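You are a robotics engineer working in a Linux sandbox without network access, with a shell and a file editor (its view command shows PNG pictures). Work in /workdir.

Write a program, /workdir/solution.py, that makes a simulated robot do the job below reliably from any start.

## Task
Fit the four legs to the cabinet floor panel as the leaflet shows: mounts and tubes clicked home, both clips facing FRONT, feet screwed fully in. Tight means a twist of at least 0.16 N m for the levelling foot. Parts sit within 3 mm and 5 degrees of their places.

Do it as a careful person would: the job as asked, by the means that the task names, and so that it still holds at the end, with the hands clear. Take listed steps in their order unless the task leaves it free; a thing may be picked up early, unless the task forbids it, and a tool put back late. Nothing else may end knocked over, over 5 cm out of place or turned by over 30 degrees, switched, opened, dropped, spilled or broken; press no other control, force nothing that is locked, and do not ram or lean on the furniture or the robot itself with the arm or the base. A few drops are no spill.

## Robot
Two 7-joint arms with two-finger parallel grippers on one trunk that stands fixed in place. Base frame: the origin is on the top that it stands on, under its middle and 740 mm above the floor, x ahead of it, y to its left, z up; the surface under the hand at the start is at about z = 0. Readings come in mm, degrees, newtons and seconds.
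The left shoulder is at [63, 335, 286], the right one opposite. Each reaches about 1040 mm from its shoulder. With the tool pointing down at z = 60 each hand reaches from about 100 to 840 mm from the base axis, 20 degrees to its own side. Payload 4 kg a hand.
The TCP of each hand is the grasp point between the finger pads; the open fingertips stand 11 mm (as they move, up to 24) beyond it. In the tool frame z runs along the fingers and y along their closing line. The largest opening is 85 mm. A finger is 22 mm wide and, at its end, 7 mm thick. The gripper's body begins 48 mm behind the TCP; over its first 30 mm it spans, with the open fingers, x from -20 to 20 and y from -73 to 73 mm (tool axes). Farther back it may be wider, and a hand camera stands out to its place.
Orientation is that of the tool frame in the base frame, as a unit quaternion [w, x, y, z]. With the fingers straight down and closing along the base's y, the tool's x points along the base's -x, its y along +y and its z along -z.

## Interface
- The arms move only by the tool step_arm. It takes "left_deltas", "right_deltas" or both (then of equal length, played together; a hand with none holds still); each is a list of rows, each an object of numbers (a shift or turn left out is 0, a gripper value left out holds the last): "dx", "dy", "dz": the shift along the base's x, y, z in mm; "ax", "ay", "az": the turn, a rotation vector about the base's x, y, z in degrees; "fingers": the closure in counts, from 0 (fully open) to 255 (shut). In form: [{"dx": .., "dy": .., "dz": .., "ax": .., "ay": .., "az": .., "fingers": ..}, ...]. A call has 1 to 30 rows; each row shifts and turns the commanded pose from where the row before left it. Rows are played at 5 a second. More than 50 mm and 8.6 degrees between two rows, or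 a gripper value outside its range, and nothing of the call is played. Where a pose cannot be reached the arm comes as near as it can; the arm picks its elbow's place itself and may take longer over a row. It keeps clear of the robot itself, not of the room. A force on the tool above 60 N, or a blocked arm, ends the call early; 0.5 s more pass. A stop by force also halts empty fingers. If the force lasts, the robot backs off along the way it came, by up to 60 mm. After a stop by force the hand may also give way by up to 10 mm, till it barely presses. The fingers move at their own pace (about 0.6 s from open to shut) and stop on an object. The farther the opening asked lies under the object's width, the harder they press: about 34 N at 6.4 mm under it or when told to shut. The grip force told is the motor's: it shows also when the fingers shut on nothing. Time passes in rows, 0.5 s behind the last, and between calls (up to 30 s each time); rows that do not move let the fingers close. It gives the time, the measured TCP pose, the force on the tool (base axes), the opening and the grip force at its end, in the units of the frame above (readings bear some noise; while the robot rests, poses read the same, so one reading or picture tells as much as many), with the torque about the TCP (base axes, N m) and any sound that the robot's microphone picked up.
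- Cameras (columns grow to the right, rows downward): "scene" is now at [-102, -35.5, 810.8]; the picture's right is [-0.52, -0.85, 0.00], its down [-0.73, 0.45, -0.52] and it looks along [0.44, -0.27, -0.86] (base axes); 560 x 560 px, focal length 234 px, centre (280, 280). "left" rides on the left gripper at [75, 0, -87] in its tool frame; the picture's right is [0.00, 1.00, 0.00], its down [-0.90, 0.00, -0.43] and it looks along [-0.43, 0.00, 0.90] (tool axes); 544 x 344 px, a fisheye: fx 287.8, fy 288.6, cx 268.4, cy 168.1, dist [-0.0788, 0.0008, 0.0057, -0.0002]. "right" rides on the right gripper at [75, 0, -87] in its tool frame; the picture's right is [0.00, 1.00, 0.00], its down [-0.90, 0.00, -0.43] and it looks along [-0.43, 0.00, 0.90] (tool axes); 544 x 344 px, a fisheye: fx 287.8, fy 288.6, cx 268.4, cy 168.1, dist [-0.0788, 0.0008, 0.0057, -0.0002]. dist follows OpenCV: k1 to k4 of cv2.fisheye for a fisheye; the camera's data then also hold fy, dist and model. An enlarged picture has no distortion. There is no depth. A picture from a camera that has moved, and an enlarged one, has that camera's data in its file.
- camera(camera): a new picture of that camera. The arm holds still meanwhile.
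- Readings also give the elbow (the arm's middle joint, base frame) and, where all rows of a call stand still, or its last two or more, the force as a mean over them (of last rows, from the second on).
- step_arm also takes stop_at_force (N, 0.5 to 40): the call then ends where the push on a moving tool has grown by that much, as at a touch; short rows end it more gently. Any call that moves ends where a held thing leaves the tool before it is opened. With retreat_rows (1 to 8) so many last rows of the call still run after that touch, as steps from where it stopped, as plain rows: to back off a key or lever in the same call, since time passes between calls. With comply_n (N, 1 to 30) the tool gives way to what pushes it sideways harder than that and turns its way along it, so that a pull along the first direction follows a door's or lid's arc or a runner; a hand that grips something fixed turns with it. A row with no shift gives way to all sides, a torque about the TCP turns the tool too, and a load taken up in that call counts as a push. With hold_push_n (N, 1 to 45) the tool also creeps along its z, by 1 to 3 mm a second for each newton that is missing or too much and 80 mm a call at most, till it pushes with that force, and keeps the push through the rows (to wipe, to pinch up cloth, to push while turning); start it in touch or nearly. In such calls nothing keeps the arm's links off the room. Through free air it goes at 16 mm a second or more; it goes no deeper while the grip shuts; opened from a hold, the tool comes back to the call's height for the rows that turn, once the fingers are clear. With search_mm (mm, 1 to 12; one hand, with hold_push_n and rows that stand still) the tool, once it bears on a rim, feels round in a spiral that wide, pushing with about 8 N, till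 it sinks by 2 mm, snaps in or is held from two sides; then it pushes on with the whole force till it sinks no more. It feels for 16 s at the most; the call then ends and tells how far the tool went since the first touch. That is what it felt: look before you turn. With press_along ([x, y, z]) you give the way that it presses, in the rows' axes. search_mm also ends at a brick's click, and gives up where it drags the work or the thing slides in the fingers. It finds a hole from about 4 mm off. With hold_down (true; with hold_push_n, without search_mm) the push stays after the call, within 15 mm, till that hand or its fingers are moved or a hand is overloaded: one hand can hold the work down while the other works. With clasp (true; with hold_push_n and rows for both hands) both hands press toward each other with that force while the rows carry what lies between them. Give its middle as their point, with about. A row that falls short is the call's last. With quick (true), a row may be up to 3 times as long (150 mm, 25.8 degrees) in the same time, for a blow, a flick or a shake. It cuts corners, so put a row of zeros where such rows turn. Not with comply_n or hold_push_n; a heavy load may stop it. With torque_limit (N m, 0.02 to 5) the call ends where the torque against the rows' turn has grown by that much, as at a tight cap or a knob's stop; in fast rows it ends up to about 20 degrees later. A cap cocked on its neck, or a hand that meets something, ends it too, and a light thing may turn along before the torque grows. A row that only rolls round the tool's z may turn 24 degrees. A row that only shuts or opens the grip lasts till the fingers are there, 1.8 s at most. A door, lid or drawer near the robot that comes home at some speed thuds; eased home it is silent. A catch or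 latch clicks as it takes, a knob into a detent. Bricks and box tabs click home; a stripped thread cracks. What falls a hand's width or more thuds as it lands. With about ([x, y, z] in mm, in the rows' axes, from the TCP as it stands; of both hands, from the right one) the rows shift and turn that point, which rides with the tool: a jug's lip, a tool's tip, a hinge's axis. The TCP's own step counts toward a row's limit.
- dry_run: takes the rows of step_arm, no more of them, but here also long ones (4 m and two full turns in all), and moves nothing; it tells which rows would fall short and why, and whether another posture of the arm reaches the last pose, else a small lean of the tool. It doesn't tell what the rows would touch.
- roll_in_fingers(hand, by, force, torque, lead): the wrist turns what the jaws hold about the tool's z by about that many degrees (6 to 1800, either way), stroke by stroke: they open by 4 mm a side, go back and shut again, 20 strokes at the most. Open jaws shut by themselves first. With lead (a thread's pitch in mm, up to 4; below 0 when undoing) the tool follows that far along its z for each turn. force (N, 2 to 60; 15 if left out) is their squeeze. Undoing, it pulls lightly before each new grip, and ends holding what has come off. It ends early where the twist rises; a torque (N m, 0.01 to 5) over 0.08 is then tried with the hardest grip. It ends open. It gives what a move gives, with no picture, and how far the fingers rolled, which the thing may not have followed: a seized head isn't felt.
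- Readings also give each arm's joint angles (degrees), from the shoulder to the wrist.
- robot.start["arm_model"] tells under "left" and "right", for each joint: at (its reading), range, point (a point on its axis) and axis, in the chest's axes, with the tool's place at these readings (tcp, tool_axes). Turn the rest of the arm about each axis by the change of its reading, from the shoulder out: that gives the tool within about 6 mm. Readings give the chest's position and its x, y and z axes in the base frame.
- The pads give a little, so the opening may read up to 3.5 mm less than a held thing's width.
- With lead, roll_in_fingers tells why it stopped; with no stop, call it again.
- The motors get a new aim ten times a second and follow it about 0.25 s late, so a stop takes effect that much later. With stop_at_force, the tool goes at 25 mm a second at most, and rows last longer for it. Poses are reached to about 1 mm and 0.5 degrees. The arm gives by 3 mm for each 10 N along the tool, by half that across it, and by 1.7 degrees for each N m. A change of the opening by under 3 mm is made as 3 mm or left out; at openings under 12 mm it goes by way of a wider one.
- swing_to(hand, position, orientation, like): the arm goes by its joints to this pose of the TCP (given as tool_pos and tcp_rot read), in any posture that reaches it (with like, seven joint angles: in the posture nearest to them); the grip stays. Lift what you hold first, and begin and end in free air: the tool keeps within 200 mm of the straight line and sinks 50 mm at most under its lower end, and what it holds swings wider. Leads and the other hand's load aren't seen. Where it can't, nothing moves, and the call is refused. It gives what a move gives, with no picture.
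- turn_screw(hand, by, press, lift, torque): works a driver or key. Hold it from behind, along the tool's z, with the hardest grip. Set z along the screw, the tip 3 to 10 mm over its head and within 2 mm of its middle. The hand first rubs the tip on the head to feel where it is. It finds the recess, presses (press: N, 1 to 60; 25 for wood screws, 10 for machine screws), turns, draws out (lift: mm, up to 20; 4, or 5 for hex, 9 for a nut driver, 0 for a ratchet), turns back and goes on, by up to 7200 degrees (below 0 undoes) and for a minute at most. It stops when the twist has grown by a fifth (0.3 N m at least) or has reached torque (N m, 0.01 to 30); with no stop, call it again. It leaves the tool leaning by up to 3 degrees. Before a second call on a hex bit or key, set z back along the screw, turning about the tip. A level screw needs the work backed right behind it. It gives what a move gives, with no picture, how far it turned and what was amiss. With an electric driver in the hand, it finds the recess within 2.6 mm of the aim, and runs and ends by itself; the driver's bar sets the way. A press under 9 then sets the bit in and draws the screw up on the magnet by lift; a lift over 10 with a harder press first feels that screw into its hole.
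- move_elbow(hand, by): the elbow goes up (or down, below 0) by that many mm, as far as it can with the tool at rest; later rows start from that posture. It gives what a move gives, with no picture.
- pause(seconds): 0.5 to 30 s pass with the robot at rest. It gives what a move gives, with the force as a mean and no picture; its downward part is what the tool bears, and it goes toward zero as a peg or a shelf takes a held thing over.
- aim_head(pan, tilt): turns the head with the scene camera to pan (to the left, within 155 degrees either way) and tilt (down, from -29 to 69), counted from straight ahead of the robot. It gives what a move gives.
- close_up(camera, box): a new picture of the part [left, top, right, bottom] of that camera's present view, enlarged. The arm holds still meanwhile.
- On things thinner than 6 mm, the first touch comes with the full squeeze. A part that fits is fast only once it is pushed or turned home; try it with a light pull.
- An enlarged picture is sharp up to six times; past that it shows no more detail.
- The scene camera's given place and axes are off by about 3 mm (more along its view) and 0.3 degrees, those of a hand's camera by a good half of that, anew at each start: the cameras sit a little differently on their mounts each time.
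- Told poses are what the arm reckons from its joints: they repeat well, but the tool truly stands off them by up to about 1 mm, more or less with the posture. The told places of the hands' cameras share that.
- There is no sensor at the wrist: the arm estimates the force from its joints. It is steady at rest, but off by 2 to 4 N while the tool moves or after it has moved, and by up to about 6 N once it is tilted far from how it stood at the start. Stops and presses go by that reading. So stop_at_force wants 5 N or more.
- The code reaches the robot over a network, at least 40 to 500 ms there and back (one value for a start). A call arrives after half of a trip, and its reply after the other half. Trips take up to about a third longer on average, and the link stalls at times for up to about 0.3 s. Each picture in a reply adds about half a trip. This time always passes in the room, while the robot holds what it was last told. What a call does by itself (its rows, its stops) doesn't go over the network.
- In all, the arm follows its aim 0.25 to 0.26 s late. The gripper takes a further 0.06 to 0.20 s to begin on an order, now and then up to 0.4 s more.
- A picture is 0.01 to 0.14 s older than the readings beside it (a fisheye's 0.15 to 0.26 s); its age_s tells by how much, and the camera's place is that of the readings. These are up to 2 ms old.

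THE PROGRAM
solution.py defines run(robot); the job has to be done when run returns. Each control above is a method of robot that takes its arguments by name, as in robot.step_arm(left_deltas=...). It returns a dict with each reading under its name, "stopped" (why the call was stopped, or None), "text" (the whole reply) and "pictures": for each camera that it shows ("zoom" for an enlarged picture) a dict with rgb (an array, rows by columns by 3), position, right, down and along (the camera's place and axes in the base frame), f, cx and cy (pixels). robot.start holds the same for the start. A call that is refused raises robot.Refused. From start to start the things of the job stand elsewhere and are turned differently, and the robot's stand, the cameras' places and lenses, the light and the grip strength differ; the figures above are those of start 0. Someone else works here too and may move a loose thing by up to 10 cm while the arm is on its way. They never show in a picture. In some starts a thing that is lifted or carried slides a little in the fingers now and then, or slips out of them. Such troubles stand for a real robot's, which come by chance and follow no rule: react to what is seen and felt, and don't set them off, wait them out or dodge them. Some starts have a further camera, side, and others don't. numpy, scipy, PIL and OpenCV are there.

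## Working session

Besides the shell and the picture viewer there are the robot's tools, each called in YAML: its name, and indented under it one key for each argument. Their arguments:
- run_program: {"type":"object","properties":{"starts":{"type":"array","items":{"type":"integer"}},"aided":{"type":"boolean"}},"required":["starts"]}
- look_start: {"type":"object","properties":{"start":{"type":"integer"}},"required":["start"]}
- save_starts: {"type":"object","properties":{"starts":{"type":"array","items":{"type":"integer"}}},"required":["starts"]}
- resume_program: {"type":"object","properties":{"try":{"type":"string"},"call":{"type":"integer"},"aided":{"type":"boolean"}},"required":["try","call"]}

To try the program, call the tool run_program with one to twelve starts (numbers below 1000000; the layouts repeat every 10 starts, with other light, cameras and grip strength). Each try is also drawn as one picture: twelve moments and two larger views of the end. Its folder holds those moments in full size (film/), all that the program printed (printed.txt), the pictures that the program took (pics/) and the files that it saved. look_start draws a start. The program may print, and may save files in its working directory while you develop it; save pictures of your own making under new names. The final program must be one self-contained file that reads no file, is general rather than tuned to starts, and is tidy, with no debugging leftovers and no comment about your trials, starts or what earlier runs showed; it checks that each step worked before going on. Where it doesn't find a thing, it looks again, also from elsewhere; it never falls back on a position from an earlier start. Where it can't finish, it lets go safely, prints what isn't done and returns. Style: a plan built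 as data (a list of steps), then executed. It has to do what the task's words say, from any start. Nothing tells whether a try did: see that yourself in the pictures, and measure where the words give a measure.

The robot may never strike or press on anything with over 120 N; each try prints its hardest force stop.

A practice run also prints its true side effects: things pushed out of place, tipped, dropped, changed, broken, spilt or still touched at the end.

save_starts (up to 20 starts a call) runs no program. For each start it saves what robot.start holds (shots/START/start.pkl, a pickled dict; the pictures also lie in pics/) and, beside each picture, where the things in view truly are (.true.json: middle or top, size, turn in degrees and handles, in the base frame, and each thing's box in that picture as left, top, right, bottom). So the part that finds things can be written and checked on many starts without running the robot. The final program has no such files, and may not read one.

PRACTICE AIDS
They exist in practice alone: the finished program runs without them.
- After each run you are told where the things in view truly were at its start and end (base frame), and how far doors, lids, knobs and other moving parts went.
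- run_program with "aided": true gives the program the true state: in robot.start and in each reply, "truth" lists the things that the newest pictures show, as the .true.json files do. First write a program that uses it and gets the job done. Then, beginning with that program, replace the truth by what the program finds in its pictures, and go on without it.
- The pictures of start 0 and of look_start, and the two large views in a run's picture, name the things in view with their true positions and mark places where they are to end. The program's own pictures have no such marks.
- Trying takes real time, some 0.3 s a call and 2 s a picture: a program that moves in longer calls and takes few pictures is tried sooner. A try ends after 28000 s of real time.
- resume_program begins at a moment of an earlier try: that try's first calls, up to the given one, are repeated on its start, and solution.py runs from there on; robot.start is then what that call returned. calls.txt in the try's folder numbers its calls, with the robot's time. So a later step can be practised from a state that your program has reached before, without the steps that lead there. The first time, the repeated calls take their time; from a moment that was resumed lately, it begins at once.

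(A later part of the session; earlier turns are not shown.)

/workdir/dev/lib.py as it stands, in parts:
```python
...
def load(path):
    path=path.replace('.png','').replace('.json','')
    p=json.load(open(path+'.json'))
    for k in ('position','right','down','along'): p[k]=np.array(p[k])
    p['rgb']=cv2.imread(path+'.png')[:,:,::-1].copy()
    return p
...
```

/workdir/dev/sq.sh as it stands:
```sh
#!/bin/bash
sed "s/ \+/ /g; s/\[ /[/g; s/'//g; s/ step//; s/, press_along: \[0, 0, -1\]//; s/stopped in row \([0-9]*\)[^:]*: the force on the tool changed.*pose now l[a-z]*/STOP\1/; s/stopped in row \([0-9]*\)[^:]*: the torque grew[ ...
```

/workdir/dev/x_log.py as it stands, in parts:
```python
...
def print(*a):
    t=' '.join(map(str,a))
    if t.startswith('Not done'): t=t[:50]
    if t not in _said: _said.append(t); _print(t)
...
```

View /workdir/start0/pics/000_scene.png

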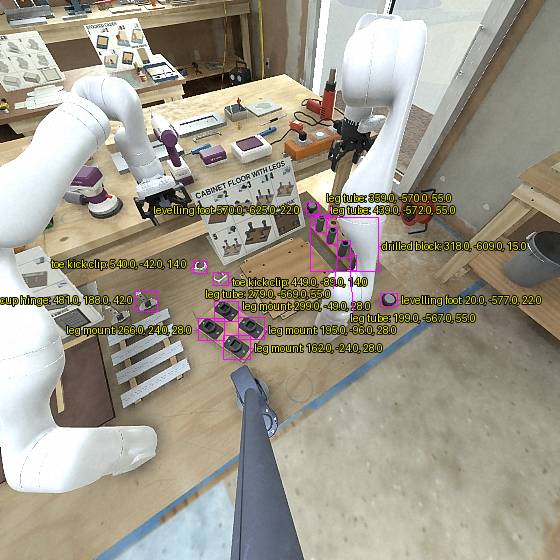

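```bash
cd /workdir/runs; for s in 10 11 12 14; do echo "== $s"; grep -B12 -m1 'insert TROUBLE the tube did not' 016_start$s/log.txt | /workdir/dev/sq.sh 210; done
```

```text
== 10
 259.7 #143 r 1 [438.5 -571.6 84.7 43.1 -0.2 -0.1] F [-0.3 -0.9 0.6] T [0.11, -0.21, 0.11] w 33.9 tube(439,-572,55)-91/0
 261.8 #144 r 7 [438.6 -572.2 125. 43.1 -0.2 -0.1] F [-0.1 1.2 -0.8] T [-0.39, 0.01, 0.17] w 33.9 tube(439,-573,95)-91/0
 261.8 L tube [-0.6 -0. -6.7 44.1 -0.4 -0.2] s 0.73 n 161
 261.8 INSERT 
 265.0 #146 r 9 [378.8 -448. 147.2 44.6 -0.2 -0.2] F [0.4 0.3 0.2] T [-0.14, -0.02, 0.08] w 33.9 tube(379,-448,118)-90/0 ount(406,-425,28)-90/0
 265.0 L tube [-0.6 -0. -6.7 44.2 -0.4 -0.2] s 0.94 n 161
 265.0 sight [404.4 -424.7 18.7 90.2 -0. 0. ] d [0.5 0.3 -0.3 0. 0. -0. ] s 0.95 n 254
 267.9 #149 r 7 [404.5 -424.9 127. 44.5 -0.6 -0.1] F [0.6 -0.4 0.4] T [-0.05, 0.05, 0.22] w 33.9 tube(405,-425,97)-90/0 ount(406,-425,28)-90/0
 268.8 #150 r 1 [405.3 -424.2 126.8 44.5 -0.6 -0.3] F [-0.1 -0.1 0.2] T [-0.09, -0.18, 0.26] w 33.9 tube(406,-424,97)-90/0 ount(406,-425,28)-90/0
 268.8 L tube [-0.1 -0.1 -6.7 44.5 0.7 -0.2] s 0.83 n 166
 272.0 #152 r 10 {saf: 8} [405. -424.6 120. 44.5 -0.6 -0.1] F [-0.7 0.6 0.5] T [-0.22, -0.05, 0.07] w 33.9 stopped in row 10 (right hand): the force on the tool changed by as much as was asked; the commanded po
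 273.5 #153 r 4 [405. -424.2 142.6 44.5 -0.6 -0.3] F [-0.1 0.9 -1.3] T [-0.05, -0.2, 0.22] w 33.9 tube(406,-424,113)-90/0 ount(406,-425,28)-90/0
 273.5 insert TROUBLE the tube did not go in 
== 11
 276.1 #156 r 12 {saf: 12} [478.7 -389.4 85.2 -39.6 -0.1 0.1] F [0.3 -0.1 0.4] T [0.04, -0.12, 0.12] w 56.6 tube(479,-389,55)-85/0
 278.0 #157 r 1 [478.9 -389.3 85.5 -39.2 -0.2 0.2] F [0.6 0.3 0.4] T [0.05, -0.19, 0.15] w 33.9 tube(479,-389,55)-85/0
 280.1 #158 r 7 [479. -389.8 125.3 -39.2 -0.2 0.2] F [1.5 0.6 -2. ] T [-0.06, 0.05, 0.07] w 33.9 tube(479,-389,95)-85/0
 280.1 L tube [-0. 0.1 -7.3 -45.1 -0.6 0.2] s 0.70 n 177
 280.1 INSERT 
 284.9 #160 r 17 [270.3 -109.9 148.2 44.8 -0.6 0.2] F [-0.4 0.7 -0.4] T [-0.12, -0.32, 0.13] w 33.9 tube(270,-109,118)-1/0 ount(296,-85,28)-90/0
 284.9 L tube [0.1 0.1 -7.2 -45.1 -0.5 0.1] s 0.87 n 177
 284.9 sight [295.5 -85. 19.3 90.2 0. 0. ] d [0.4 -0.1 0.3 -0. 0. 0.2] s 0.98 n 254
 288.1 #163 r 7 [295.3 -84.7 127.1 44.8 -0.7 -0.2] F [-0.8 0.5 -0.4] T [0.06, -0.19, 0.13] w 33.9 tube(296,-84,97)-1/1 ount(296,-85,28)-90/0
 288.1 L tube [0.9 0.2 -7. -45.4 0.7 -0. ] s 0.83 n 179
 291.1 #165 r 10 {saf: 8} [295.4 -85. 120.5 44.8 -0.7 -0.2] F [-0.4 -0.2 0.3] T [0.03, -0.14, 0.03] w 33.9 stopped in row 10 (right hand): the force on the tool changed by as much as was asked; the commanded po
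 292.8 #166 r 4 [295.7 -84.7 143.7 44.8 -0.8 -0.2] F [0.4 -0.2 -2.1] T [0.24, -0.11, -0.05] w 33.9 tube(296,-84,113)-1/1 ount(296,-85,28)-90/0
 292.8 insert TROUBLE the tube did not go in 
== 12
 203.3 #118 r 11 {saf: 12} [377.2 -317. 85.7 38.8 -0.3 0.1] F [1.7 -0.3 0.7] T [0.01, 0.24, -0.23] w 56.3 tube(377,-316,55)-96/0
 204.3 #119 r 1 [377.2 -317. 85.8 38.8 -0. 0.5] F [1.4 -0.5 0.4] T [0.05, 0.3, -0.2] w 34.1 tube(377,-317,55)-96/0
 206.3 #120 r 7 [377.6 -317.3 126.1 38.8 -0. 0.5] F [0.7 0.3 -2.5] T [-0.05, -0.06, -0.3] w 34.1 tube(377,-317,95)-96/0
 206.3 L tube [0.2 -0. -7.1 45.2 0.1 0.7] s 0.69 n 176
 206.3 INSERT 
 210.3 #122 r 14 [429.8 -9.5 148. 44.9 0.1 0.7] F [0.7 -0.3 0.3] T [-0.05, 0.16, -0.23] w 34.1 tube(429,-10,117)-90/0 ount(455,15,28)-90/0
 210.3 L tube [0.2 0. -7.1 45.4 0.1 0.7] s 0.87 n 179
 210.3 sight [456. 15.9 19.9 90.2 -0. 0. ] d [0.7 0.9 0.9 0. 0. 0.3] s 0.96 n 254
 213.1 #125 r 7 [456.3 15.3 127.2 45.4 0.2 0.7] F [0.5 0.3 -1.1] T [-0.12, -0.07, -0.3] w 34.1 tube(456,15,96)-89/0 ount(455,15,28)-90/0
 213.1 L tube [0.9 0. -7.1 44.6 1.3 0.4] s 0.80 n 182
 215.8 #127 r 10 {saf: 8} [456.2 15.7 121.2 45.4 0.2 0.7] F [0.8 -1.2 0.9] T [0.01, 0.0, -0.36] w 34.1 STOP9 tube(456,16,90)-89/0 ount(455,15,28)-90/0
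 217.2 #128 r 4 [456.4 15.6 143.5 45.4 0.1 0.7] F [2.7 -0.6 -1. ] T [-0.15, 0.53, -0.41] w 34.1 tube(456,16,113)-89/0 ount(455,15,28)-90/0
 217.2 insert TROUBLE the tube did not go in 
== 14
 240.3 L tube [-0.8 -0.1 -7.5 -131.6 1.2 -0.1] s 0.70 n 145
 240.3 INSERT 
 245.6 #123 r 18 [385.7 -251.2 149.1 -41.8 1.3 0.1] F [0.1 0.2 -0.3] T [-0.02, 0.03, -0.11] w 33.6 tube(385,-251,119)-2/0
 245.6 L tube [-0.9 -0.1 -7.5 -130.2 1.1 -0.1] s 0.95 n 142
 245.6 sight [356.3 -284.6 20.1 90.4 0. -0. ] d [1.4 0.4 1.1 -0. -0. 0.3] s 0.84 n 222
 249.1 #126 r 7 [357.1 -286. 126.9 -39.6 0.9 -0.3] F [-0.1 0.4 -0.4] T [-0.1, -0.03, -0.07] w 33.6 tube(357,-286,96)0/1 ount(355,-285,28)-90/0
 250.1 #127 r 1 [357. -284.7 126.8 -39.7 1.3 0.1] F [-0.4 -0.5 -1.3] T [0.05, -0.07, -0.04] w 33.6 tube(357,-284,96)0/0 ount(355,-285,28)-90/0
 251.0 #128 r 1 [357.9 -285.5 127.3 -39.7 0.8 -0.3] F [-0.5 -0.1 -0.9] T [0.02, -0.14, -0.07] w 33.6 tube(357,-285,97)0/1 ount(355,-285,28)-90/0
 252.1 #129 r 1 [357. -284.8 128.4 -39.6 1.3 0.3] F [-0.1 0.5 -0.3] T [-0.08, -0.05, -0.06] w 33.6 tube(356,-284,98)0/0 ount(355,-285,28)-90/0
 252.1 L tube [0.3 -0.3 -7. -130.4 2.5 0.6] s 0.72 n 162
 255.4 #131 r 10 {saf: 8} [356.1 -285.5 120.6 -39.6 1.3 0.2] F [-1.2 0.5 -0.6] T [-0.18, -0.15, -0.01] w 33.6 stopped in row 10 (right hand): the force on the tool changed by as much as was asked; the commanded
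 257.1 #132 r 4 [356.9 -285.5 143.4 -39.6 1.3 0.3] F [1.5 0.8 -0.6] T [-0.2, 0.15, -0.02] w 33.6 tube(356,-285,113)0/0 ount(355,-285,28)-90/0
 257.1 insert TROUBLE the tube did not go in 
```

```bash
cd /workdir/runs; for s in 10 12 15; do echo "== $s"; grep -B11 -A11 -m1 'insert TROUBLE the clip did not' 016_start$s/log.txt | grep -v 'INSERT\|=====' | /workdir/dev/sq.sh 200 | sed 's/ T \[[^]]*\]//; s/ount([^)]*)[^ ]*//; s/stopped in row.*po/STOP/'; done
```

```text
== 10
 425.2 #235 r 16 [248.8 -424.1 205.5 1.9 13.3 0.3] F [0.3 -0.1 -0.3] w 42.2 clip(240,-424,188)-88/1 tube(246,-425,73)0/0 
 425.2 L clip [0. -0. -18.1 -0.3 13.6 0.2] s 0.87 n 214
 425.2 sight [244.1 -424.4 28.7 0.5 -0. 0. ] d [-1.1 0.2 0.7 0. -0. 0. ] s 0.77 n 250
 428.1 #238 r 7 [248.8 -425.1 155. 1.4 13.5 0.5] F [-0.7 -0.2 0.1] w 42.2 clip(240,-425,137)-89/1 tube(246,-425,73)0/0 
 429.0 #239 r 1 [249.4 -424.4 155.1 1.8 13.9 -0. ] F [-1. -0.2 0.1] w 42.2 clip(240,-425,137)-88/0 tube(246,-425,73)0/0 
 429.9 #240 r 1 [248.4 -423.7 154.9 1.9 13.9 0.1] F [-0.9 -0.2 0.1] w 42.2 clip(239,-424,137)-88/0 tube(246,-425,73)0/0 
 430.8 #241 r 1 [247.6 -424.6 153.9 1.3 13.2 0.1] F [0. -0.3 -0.2] w 42.2 clip(239,-425,136)-89/1 tube(246,-425,73)0/0 
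 430.8 L clip [0. -0. -18.2 -0.3 13.6 0.2] s 0.87 n 214
 433.4 #243 r 10 {saf: 8} [247.7 -424.6 149.5 1.3 13.2 0.1] F [-0.7 -0.1 0.6] w 42.2 STOP7 clip(239,-425,131)-89/4 tube(246,-425,73)0/0 
 434.9 #244 r 4 [247.7 -424.5 170.6 1.3 13.1 0.1] F [0.3 0.4 -1.6] w 42.2 clip(239,-425,153)-89/4 tube(246,-425,73)0/0 
 434.9 insert TROUBLE the clip did not go in 
 436.4 #245 r 3 [248.2 -424.1 206. 1.8 13.9 0.2] F [-0.3 -0.1 -1.1] w 42.2 clip(239,-425,188)-88/3 tube(246,-425,73)0/0 
 436.4 L clip [0. -0. -18.1 -0.2 16.6 0.1] s 0.88 n 211
 436.4 sight [245.1 -424.7 28.9 0.5 -0. 0. ] d [1. -0.3 0.9 0. -0. -0. ] s 0.76 n 250
 439.2 #248 r 7 [250.4 -424.9 154.1 2.2 16.5 0.2] F [0.1 -0.1 -0.7] w 42.2 clip(240,-425,136)-88/0 tube(246,-425,73)0/0 
 439.2 L clip [-0. -0. -18.1 -0.3 16.5 0.2] s 0.87 n 212
 442.5 #250 r 10 {saf: 8} [250.5 -424.9 142.2 2.2 16.5 0.2] F [-0.3 -0.4 -0.4] w 42.2 clip(240,-425,124)-88/0 tube(246,-425,73)0/0 
 448.6 #251 r 27 {saf: 8} [250.9 -425.3 80.1 2.2 16.6 0.2] F [0.2 0.2 1.1] w 42.2 stopped in row 27 (right hand): the force on the tool changed by as much as was asked; the com
 449.7 #252 r 1 [250.9 -425.4 80. 2.2 16.6 0.2] F [0.5 0.1 0.5] w 54.1 clip(241,-426,62)-88/0 tube(246,-425,73)0/0 
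 452.1 #253 r 9 [250.6 -425.1 199.4 2.2 16.6 0.2] F [-0.1 -0.2 -0.7] w 54.1 clip(241,-426,62)-88/0 tube(246,-425,73)0/0 
== 12
 363.9 #225 l 7 [480.1 140.9 69.7 10.9 -0.3 -0.3] F [1.1 0.4 0.3] w 42.5 clip(474,140,55)-79/0
 363.9 L clip [-0.7 0.3 -15.3 0.1 -0.8 -0.1] s 0.87 n 192
 367.1 #227 l 11 [261.6 15.2 173.4 2.2 -0.5 0.1] F [-0.3 0.7 0.9] w 42.5 clip(256,16,158)-88/0  tube(296,15,73)-90/0
 367.1 L clip [-0.5 0.3 -15.1 -0. -0.6 0.1] s 0.86 n 193
 367.1 sight [296. 14.9 28.9 0.3 0. -0. ] d [0. -1.1 0.9 -0. 0. 0. ] s 0.64 n 250
 369.7 #230 l 7 [296.5 14.3 151.7 1.7 -0.9 0.1] F [0.3 -0.2 0.5] w 42.5 clip(290,14,136)-88/1  tube(296,15,73)-90/0
 369.7 L clip [-0.6 0.3 -15.1 0. -0.7 0.1] s 0.88 n 191
 372.6 #232 l 10 {saf: 8} [296.5 14.2 140. 1.7 -0.9 -0. ] F [1.4 0.6 0.4] w 42.5 clip(290,14,125)-88/1  tube(296,15,73)-90/0
 375.2 #233 l 27 {saf: 8} [296.7 14.2 121. 1.7 -0.9 -0. ] F [0.3 0.7 0.9] w 42.5 STOP10 clip(290,14,106)-88/2  tube(296,15,73)-90/0
 377.2 #234 l 7 [296.2 14.1 168.4 1.7 -0.9 -0. ] F [0.4 -0.6 0.3] w 42.5 clip(290,14,153)-88/2  tube(296,15,73)-90/0
 377.2 insert TROUBLE the clip did not go in 
 378.5 #235 l 3 [261.8 13.4 172.5 1.7 -0.5 0.6] F [0.9 -0.2 0.7] w 42.5 clip(256,14,157)-88/2  tube(296,15,73)-90/0
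 378.5 L clip [-0.6 0.3 -15.1 -0. 0.5 0.1] s 0.87 n 193
 378.5 sight [296. 15. 28.7 0.3 0. -0. ] d [-0. 0.1 0.7 -0. 0. -0. ] s 0.65 n 250
 381.1 #238 l 7 [297.1 14.9 152.1 2.1 0.5 -0.3] F [0. 0.8 0.3] w 42.5 clip(290,15,137)-88/1  tube(296,15,73)-90/0
 381.1 L clip [-0.8 0.3 -15.2 -0. 0.5 0.1] s 0.89 n 193
 384.0 #240 l 10 {saf: 8} [296.8 14.7 140.2 1.9 0.5 -0.3] F [0.8 0.5 0.8] w 42.5 clip(290,15,125)-88/1  tube(296,15,73)-90/0
 390.0 #241 l 27 {saf: 8} [297. 14.8 77.4 2.1 0.6 -0.3] F [-0.1 1.7 5.3] w 42.5 clip(290,15,62)-88/0  tube(296,15,73)-90/0
 391.4 #242 l 1 [297. 14.9 77.3 2.1 0.5 -0.3] F [0.1 1. 0.4] w 54.3 clip(290,15,62)-88/0  tube(296,15,73)-90/0
 393.8 #243 l 9 [297.3 15.4 194.8 2.1 0.5 -0.3] F [0.6 0.5 -0.7] w 54.3 clip(290,15,62)-88/0  tube(296,15,73)-90/0
== 15
 430.9 #232 l 15 [209.5 -226.2 173.6 2.2 -7.8 -0.3] F [2. 0.5 -2.1] w 42.4 clip(206,-226,157)-88/1  tube(246,-225,73)-90/0
 430.9 L clip [-1.1 -0.1 -16. 0. -7.7 -0.3] s 0.86 n 193
 430.9 sight [245.3 -225.3 28.6 0.4 0. -0. ] d [-0.1 -0.5 0.6 -0. 0. -0. ] s 0.79 n 250
 434.0 #235 l 7 [244.5 -224.5 152.7 1.6 -7.6 -0.6] F [1.1 0.7 -1.2] w 42.4 clip(241,-225,136)-88/0  tube(246,-225,73)-90/0
 435.0 #236 l 1 [243.7 -224.6 152.8 2.1 -7.8 -0.1] F [1.5 1.4 -1. ] w 42.4 clip(240,-225,137)-88/1  tube(246,-225,73)-90/0
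 435.9 #237 l 1 [244.8 -225.2 153.1 2.1 -7.8 -0.1] F [1. 0.3 -1.7] w 42.4 clip(241,-225,137)-88/1  tube(246,-225,73)-90/0
 435.9 L clip [-1.1 -0.1 -16. 0. -7.7 -0.3] s 0.92 n 193
 439.1 #239 l 10 {saf: 8} [244.4 -225.1 141.4 2.1 -7.8 -0.1] F [0.7 0.3 -1.7] w 42.4 clip(241,-225,125)-88/1  tube(246,-225,73)-90/0
 442.0 #240 l 27 {saf: 8} [244. -225.6 122.3 2.1 -7.8 -0.1] F [1.8 2.8 0.8] w 42.4 STOP11 clip(240,-226,106)-88/1  tube(246,-225,73)-90/0
 444.1 #241 l 7 [244.4 -225.3 169.4 2.1 -7.8 -0.3] F [1.1 0.3 -3.4] w 42.4 clip(241,-226,153)-88/1  tube(246,-225,73)-90/0
 444.1 insert TROUBLE the clip did not go in 
 445.6 #242 l 3 [209.1 -226.2 173.6 1.8 -7.6 -0.6] F [3.4 0.8 -1.9] w 42.4 clip(205,-227,157)-88/0  tube(246,-225,73)-90/0
 445.6 L clip [-1. -0.1 -15.9 0. -7.7 -0.3] s 0.87 n 193
 445.6 sight [245. -224.9 28.3 0.4 0. -0. ] d [-0.3 0.3 0.3 -0. 0. -0. ] s 0.79 n 250
 448.8 #245 l 7 [244.6 -224.6 152.5 1.7 -7.7 -0.1] F [0.3 1. -0.8] w 42.4 clip(241,-225,136)-88/1  tube(246,-225,73)-90/0
 449.7 #246 l 1 [243.1 -225.5 152.8 1.7 -7.7 -0.1] F [0.5 1. -0.8] w 42.4 clip(239,-226,137)-88/1  tube(246,-225,73)-90/0
 450.6 #247 l 1 [243.7 -224.3 153.8 2.3 -7.6 -0.6] F [2.2 -0.4 -1.7] w 42.4 clip(240,-225,137)-88/0  tube(246,-225,73)-90/0
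 451.7 #248 l 1 [244.3 -224.9 152.8 1.6 -7.7 -0.1] F [2.8 0.6 -1.4] w 42.4 clip(241,-225,136)-88/1  tube(246,-225,73)-90/0
 451.7 L clip [-1.1 -0.1 -16. 0. -7.7 -0.3] s 0.92 n 193
 455.0 #250 l 10 {saf: 8} [244.2 -224.3 140.4 1.6 -7.7 -0.1] F [2. -0.1 -1.4] w 42.4 clip(241,-225,124)-88/1  tube(246,-225,73)-90/0
```

```bash
cd /workdir/runs; ls 030_start15 016_start15 | head -30; cat 030_start15/printed.txt | cut -c1-900; echo; cat 029_start11/printed.txt | cut -c1-600 | tail -8; echo; cat 028_start11/printed.txt | cut -c1-400 | tail -12; head -5 016_start15/calls.txt | cut -c1-300
```

```text
016_start15:
calls.txt
film
film.png
log.txt
o021_sight.jpg
o026_sight_load.jpg
o028_sight_load.jpg
o029_sight.jpg
o031_sight_load.jpg
o040_sight.jpg
o045_sight_load.jpg
o052_sight.jpg
o057_sight_load.jpg
o059_sight_load.jpg
o060_sight.jpg
o062_sight_load.jpg
o071_sight.jpg
o076_sight_load.jpg
o078_sight_load.jpg
o079_sight.jpg
o082_sight_load.jpg
o102_sight.jpg
o108_sight_load.jpg
o110_sight_load.jpg
o111_sight.jpg
o115_sight_load.jpg
o126_sight.jpg
o131_sight_load.jpg
o133_sight_load.jpg
clock: 521.9
left_tool_pos: [271.6, 541.9, 329.9]
left_tcp_rot: [-0.002, 0.925, 0.38, 0.004]
left_ft_force: [3.0, -1.1, -1.4]
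left_torque: [0.24, 0.38, 0.02]
left_width: 54.5
left_finger_force: 0.1
left_joint angles: [4.5, -3.8, 47.2, 104.9, 2.9, 77.2, -2.7]
left_elbow: [38.0, 339.0, 706.1]
right_tool_pos: [383.1, -32.4, 210.6]
right_tcp_rot: [0.0, 0.916, -0.4, 0.0]
right_ft_force: [0.4, -0.1, 0.9]
right_torque: [-0.14, 0.04, -0.05]
right_width: 51.6
right_finger_force: 32.3
right_joint angles: [175.3, -50.4, 94.1, 97.7, 50.9, 82.0, -135.8]
right_elbow: [380.1, -343.9, 559.0]
right hand out of reach, approached as far as the arm can: row 1
chest position: [0.0, 0.0, 285.7]
chest axes: [[1.0, 0.0, 0.0], [0.0, 1.0, 0.0], [0.0, 0.0, 1.0]]
head pan, tilt: [-20.5, 62.7]
clock: 523.6
left_tool_pos: [271.6, 541.9, 329.9]
left_tcp_rot: [-0.002, 0.925, 0.38, 0.004]
left_ft_force: [3.0, -1.1, -1.5]
left_torque: [0.25, 0.38, 0.01]
left_width: 54.5
left_finger_force: 0.0
left_joint angles: [4.5, -3.8, 47.2, 104.9, 2.9, 77.2, -2.7]
left_elbow: [38.0, 339.0, 706.1]
right_tool_pos: [385.1, -31.4, 210.7]
right_tcp_rot: [0.001, 0.915, -0.404, 0.0]
right_ft_force: [0.5, 2.0, 1.7]
right_torque: [-0.36, 0.01, -0.01]
right_width: 51.6
right_finger_force: 32.9
right_joint angles: [175.4, -50.5, 94.4, 97.2, 50.9, 82.1, -135.9]
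right_elbow: [380.0, -342.9, 559.0]
right hand out of reach, approached as far as the arm can: row 1 (row 1: joint 1 at its end (1 is at the shoulder)

    ~~~~~~~~~^^^^^^^^^^^^^^^^^^^^^^^^^^^^^^^^^^^^^
  File "solution.py", line 790, in play
    reply = self.link.call("step_arm", **{f"{self.name}_deltas": rows[first:first + 30]}, **options)
  File "solution.py", line 1402, in _c
    r=_call(self,control,**kw); self.n+=1
  File "solution.py", line 699, in call
    raise Trouble(f"{control} was refused: {refusal}")
<run_path>.Trouble: step_arm was refused: row 1 steps farther than a row can; nothing moved

stop after 149 base 0.12 then 0.30 0.4:0.41 1.0:0.60 net 0.54  foot 120 -148 tube -93
(454.3, -274) t 12:3.7/29 20:4.3/29 26:4.9/28 31:4.9/28 36:4.9/28 42:4.9/28  118
(454.3, -274) g 12:0.1/28 20:0.1/28 26:0.1/28 31:0.1/28 36:-0.3/28 42:6.5/28  118
stop after 89 base 0.04 then 0.23 0.2:0.43 0.6:0.50 net 0.51  foot 120 -88 tube -3
(294.3, -84) g 12:0.2/29 20:0.9/29 26:1.0/29 31:1.6/29 36:4.4/29 42:14.8/28  118
(294.3, -84) t 12:5.1/28 20:5.2/28 26:5.2/28 31:5.2/28 36:5.3/28 42:5.3/28  118
stop after 84 base 0.04 then 0.33 0.3:0.45 net 0.43  foot 119 277 tube -93
1 3.6 s step_arm
2 10.5 s step_arm
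3 11.4 s step_arm
4 11.7 s camera
5 12.0 s close_up
```

```bash
cd /workdir/runs; for s in 15 16 18; do echo "== $s"; grep -h 'TROUBLE\|LOOK_ROUND' 016_start$s/log.txt | cut -c1-130 | head -8;  grep -m1 -B4 'LOOK_ROUND' 016_start$s/log.txt | /workdir/dev/sq.sh 200 | sed 's/ T \[[^]]*\]//'; done; cat /workdir/shots/0/pics/000_scene.true.json | python3 -c "
import json,sys
d=json.load(sys.stdin)
d=d if isinstance(d,list) else d.get('things',d)
for t in d: print(t.get('name'),t.get('centre',t.get('middle')),t.get('size'),t.get('yaw'))" | head -30
```

```text
== 15
  96.9 LOOK_ROUND mount 
 101.6 insert TROUBLE the mount slipped out of the fingers 
 444.1 insert TROUBLE the clip did not go in 
 460.1 insert TROUBLE the clip did not go in 
 473.1 insert TROUBLE the clip did not go in 
 524.8 insert TROUBLE the right hand fell short of its goal 
 529.7 insert TROUBLE the right hand fell short of its goal 
 534.6 insert TROUBLE the right hand fell short of its goal 
 94.9 #44 r 7 [114. 167.1 89.5 91. -0.1 0.2] F [0.4 1.1 0.6] w 41.6 ount(114,166,68)1/0
 94.9 L mount [-1.4 0.1 -11.8 90. 0.3 0.4] s 0.93 n 167
 94.9 INSERT 
 96.9 #46 r 19 [152. 147.1 159.8 84.1 -0.1 0.3] F [-1.5 1.3 1.7] w 0.0 stopped in row 4 (right hand): the held thing left the tool; the commanded pose is now the measured one ou
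 96.9 LOOK_ROUND mount 
== 16
 575.6 LOOK_ROUND foot 
 595.5 pick TROUBLE the foot slipped out of the fingers 
 569.1 #278 r 2 [548.6 -469.5 100.6 -90.1 0.2 0.3] F [-0.6 -0.8 0.4] w 68.4 foot(548,-471,22)100/0
 572.1 #279 r 11 {saf: 12} [548. -469.8 50.2 -90.2 -0.2 0.1] F [-1.5 0.1 1.1] w 68.4 foot(548,-471,22)100/0
 573.9 #280 r 1 [548. -469.8 50.7 -90.1 -0.1 -0.2] F [-0.6 -0.2 0.7] w 51.2 foot(548,-470,22)100/1
 575.6 #281 r 7 [548.7 -469.3 86.2 -90.2 -0.2 0. ] F [-1.1 -0.5 0.2] w 18.8 stopped in row 6 (right hand): the held thing left the tool; the commanded pose is now the measured on
 575.6 LOOK_ROUND foot 
== 18
 390.1 LOOK_ROUND clip 
 398.1 insert TROUBLE the clip slipped out of the fingers 
 386.9 #209 r 7 [437.8 49.2 69.2 -7.6 0.4 0.1] F [0.1 -0.4 -0.1] w 42.4 clip(433,50,54)-98/0
 386.9 L clip [-0.2 -0. -14.8 -0.1 -0.6 0.1] s 0.92 n 193
 386.9 INSERT 
 390.1 #211 r 9 [260.1 -86.9 172.4 1.5 -0.9 0.4] F [0.8 -0.3 -0.8] w 9.9 stopped in row 9 (right hand): the held thing left the tool; the commanded pose is now the measured one h
 390.1 LOOK_ROUND clip 
toe kick clip [449.0, -89.0, 14.0] [42.0, 46.0, 28.0] -73.0
toe kick clip [540.0, -42.0, 14.0] [42.0, 46.0, 28.0] -130.0
leg mount [299.0, -49.0, 28.0] [84.0, 48.0, 40.0] 25.0
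leg tube [439.0, -572.0, 55.0] [34.0, 34.0, 90.0] -91.0
levelling foot [570.0, -625.0, 22.0] [52.0, 52.0, 44.0] -86.0
leg mount [266.0, 24.0, 28.0] [84.0, 48.0, 40.0] 25.0
leg tube [359.0, -570.0, 55.0] [34.0, 34.0, 90.0] -91.0
levelling foot [20.0, -577.0, 22.0] [52.0, 52.0, 44.0] 55.0
leg mount [195.0, -96.0, 28.0] [84.0, 48.0, 40.0] 25.0
leg tube [279.0, -569.0, 55.0] [34.0, 34.0, 90.0] -91.0
levelling foot [277.0, -649.0, 30.0] [52.0, 52.0, 44.0] -91.0
leg mount [162.0, -24.0, 28.0] [84.0, 48.0, 40.0] 25.0
leg tube [199.0, -567.0, 55.0] [34.0, 34.0, 90.0] -91.0
levelling foot [108.0, -489.0, 22.0] [52.0, 52.0, 44.0] -23.0
drilled block [318.0, -609.0, 15.0] [128.0, 300.0, 30.0] -91.0
cup hinge [481.0, 188.0, 42.0] [64.0, 36.0, 83.0] -93.0
```

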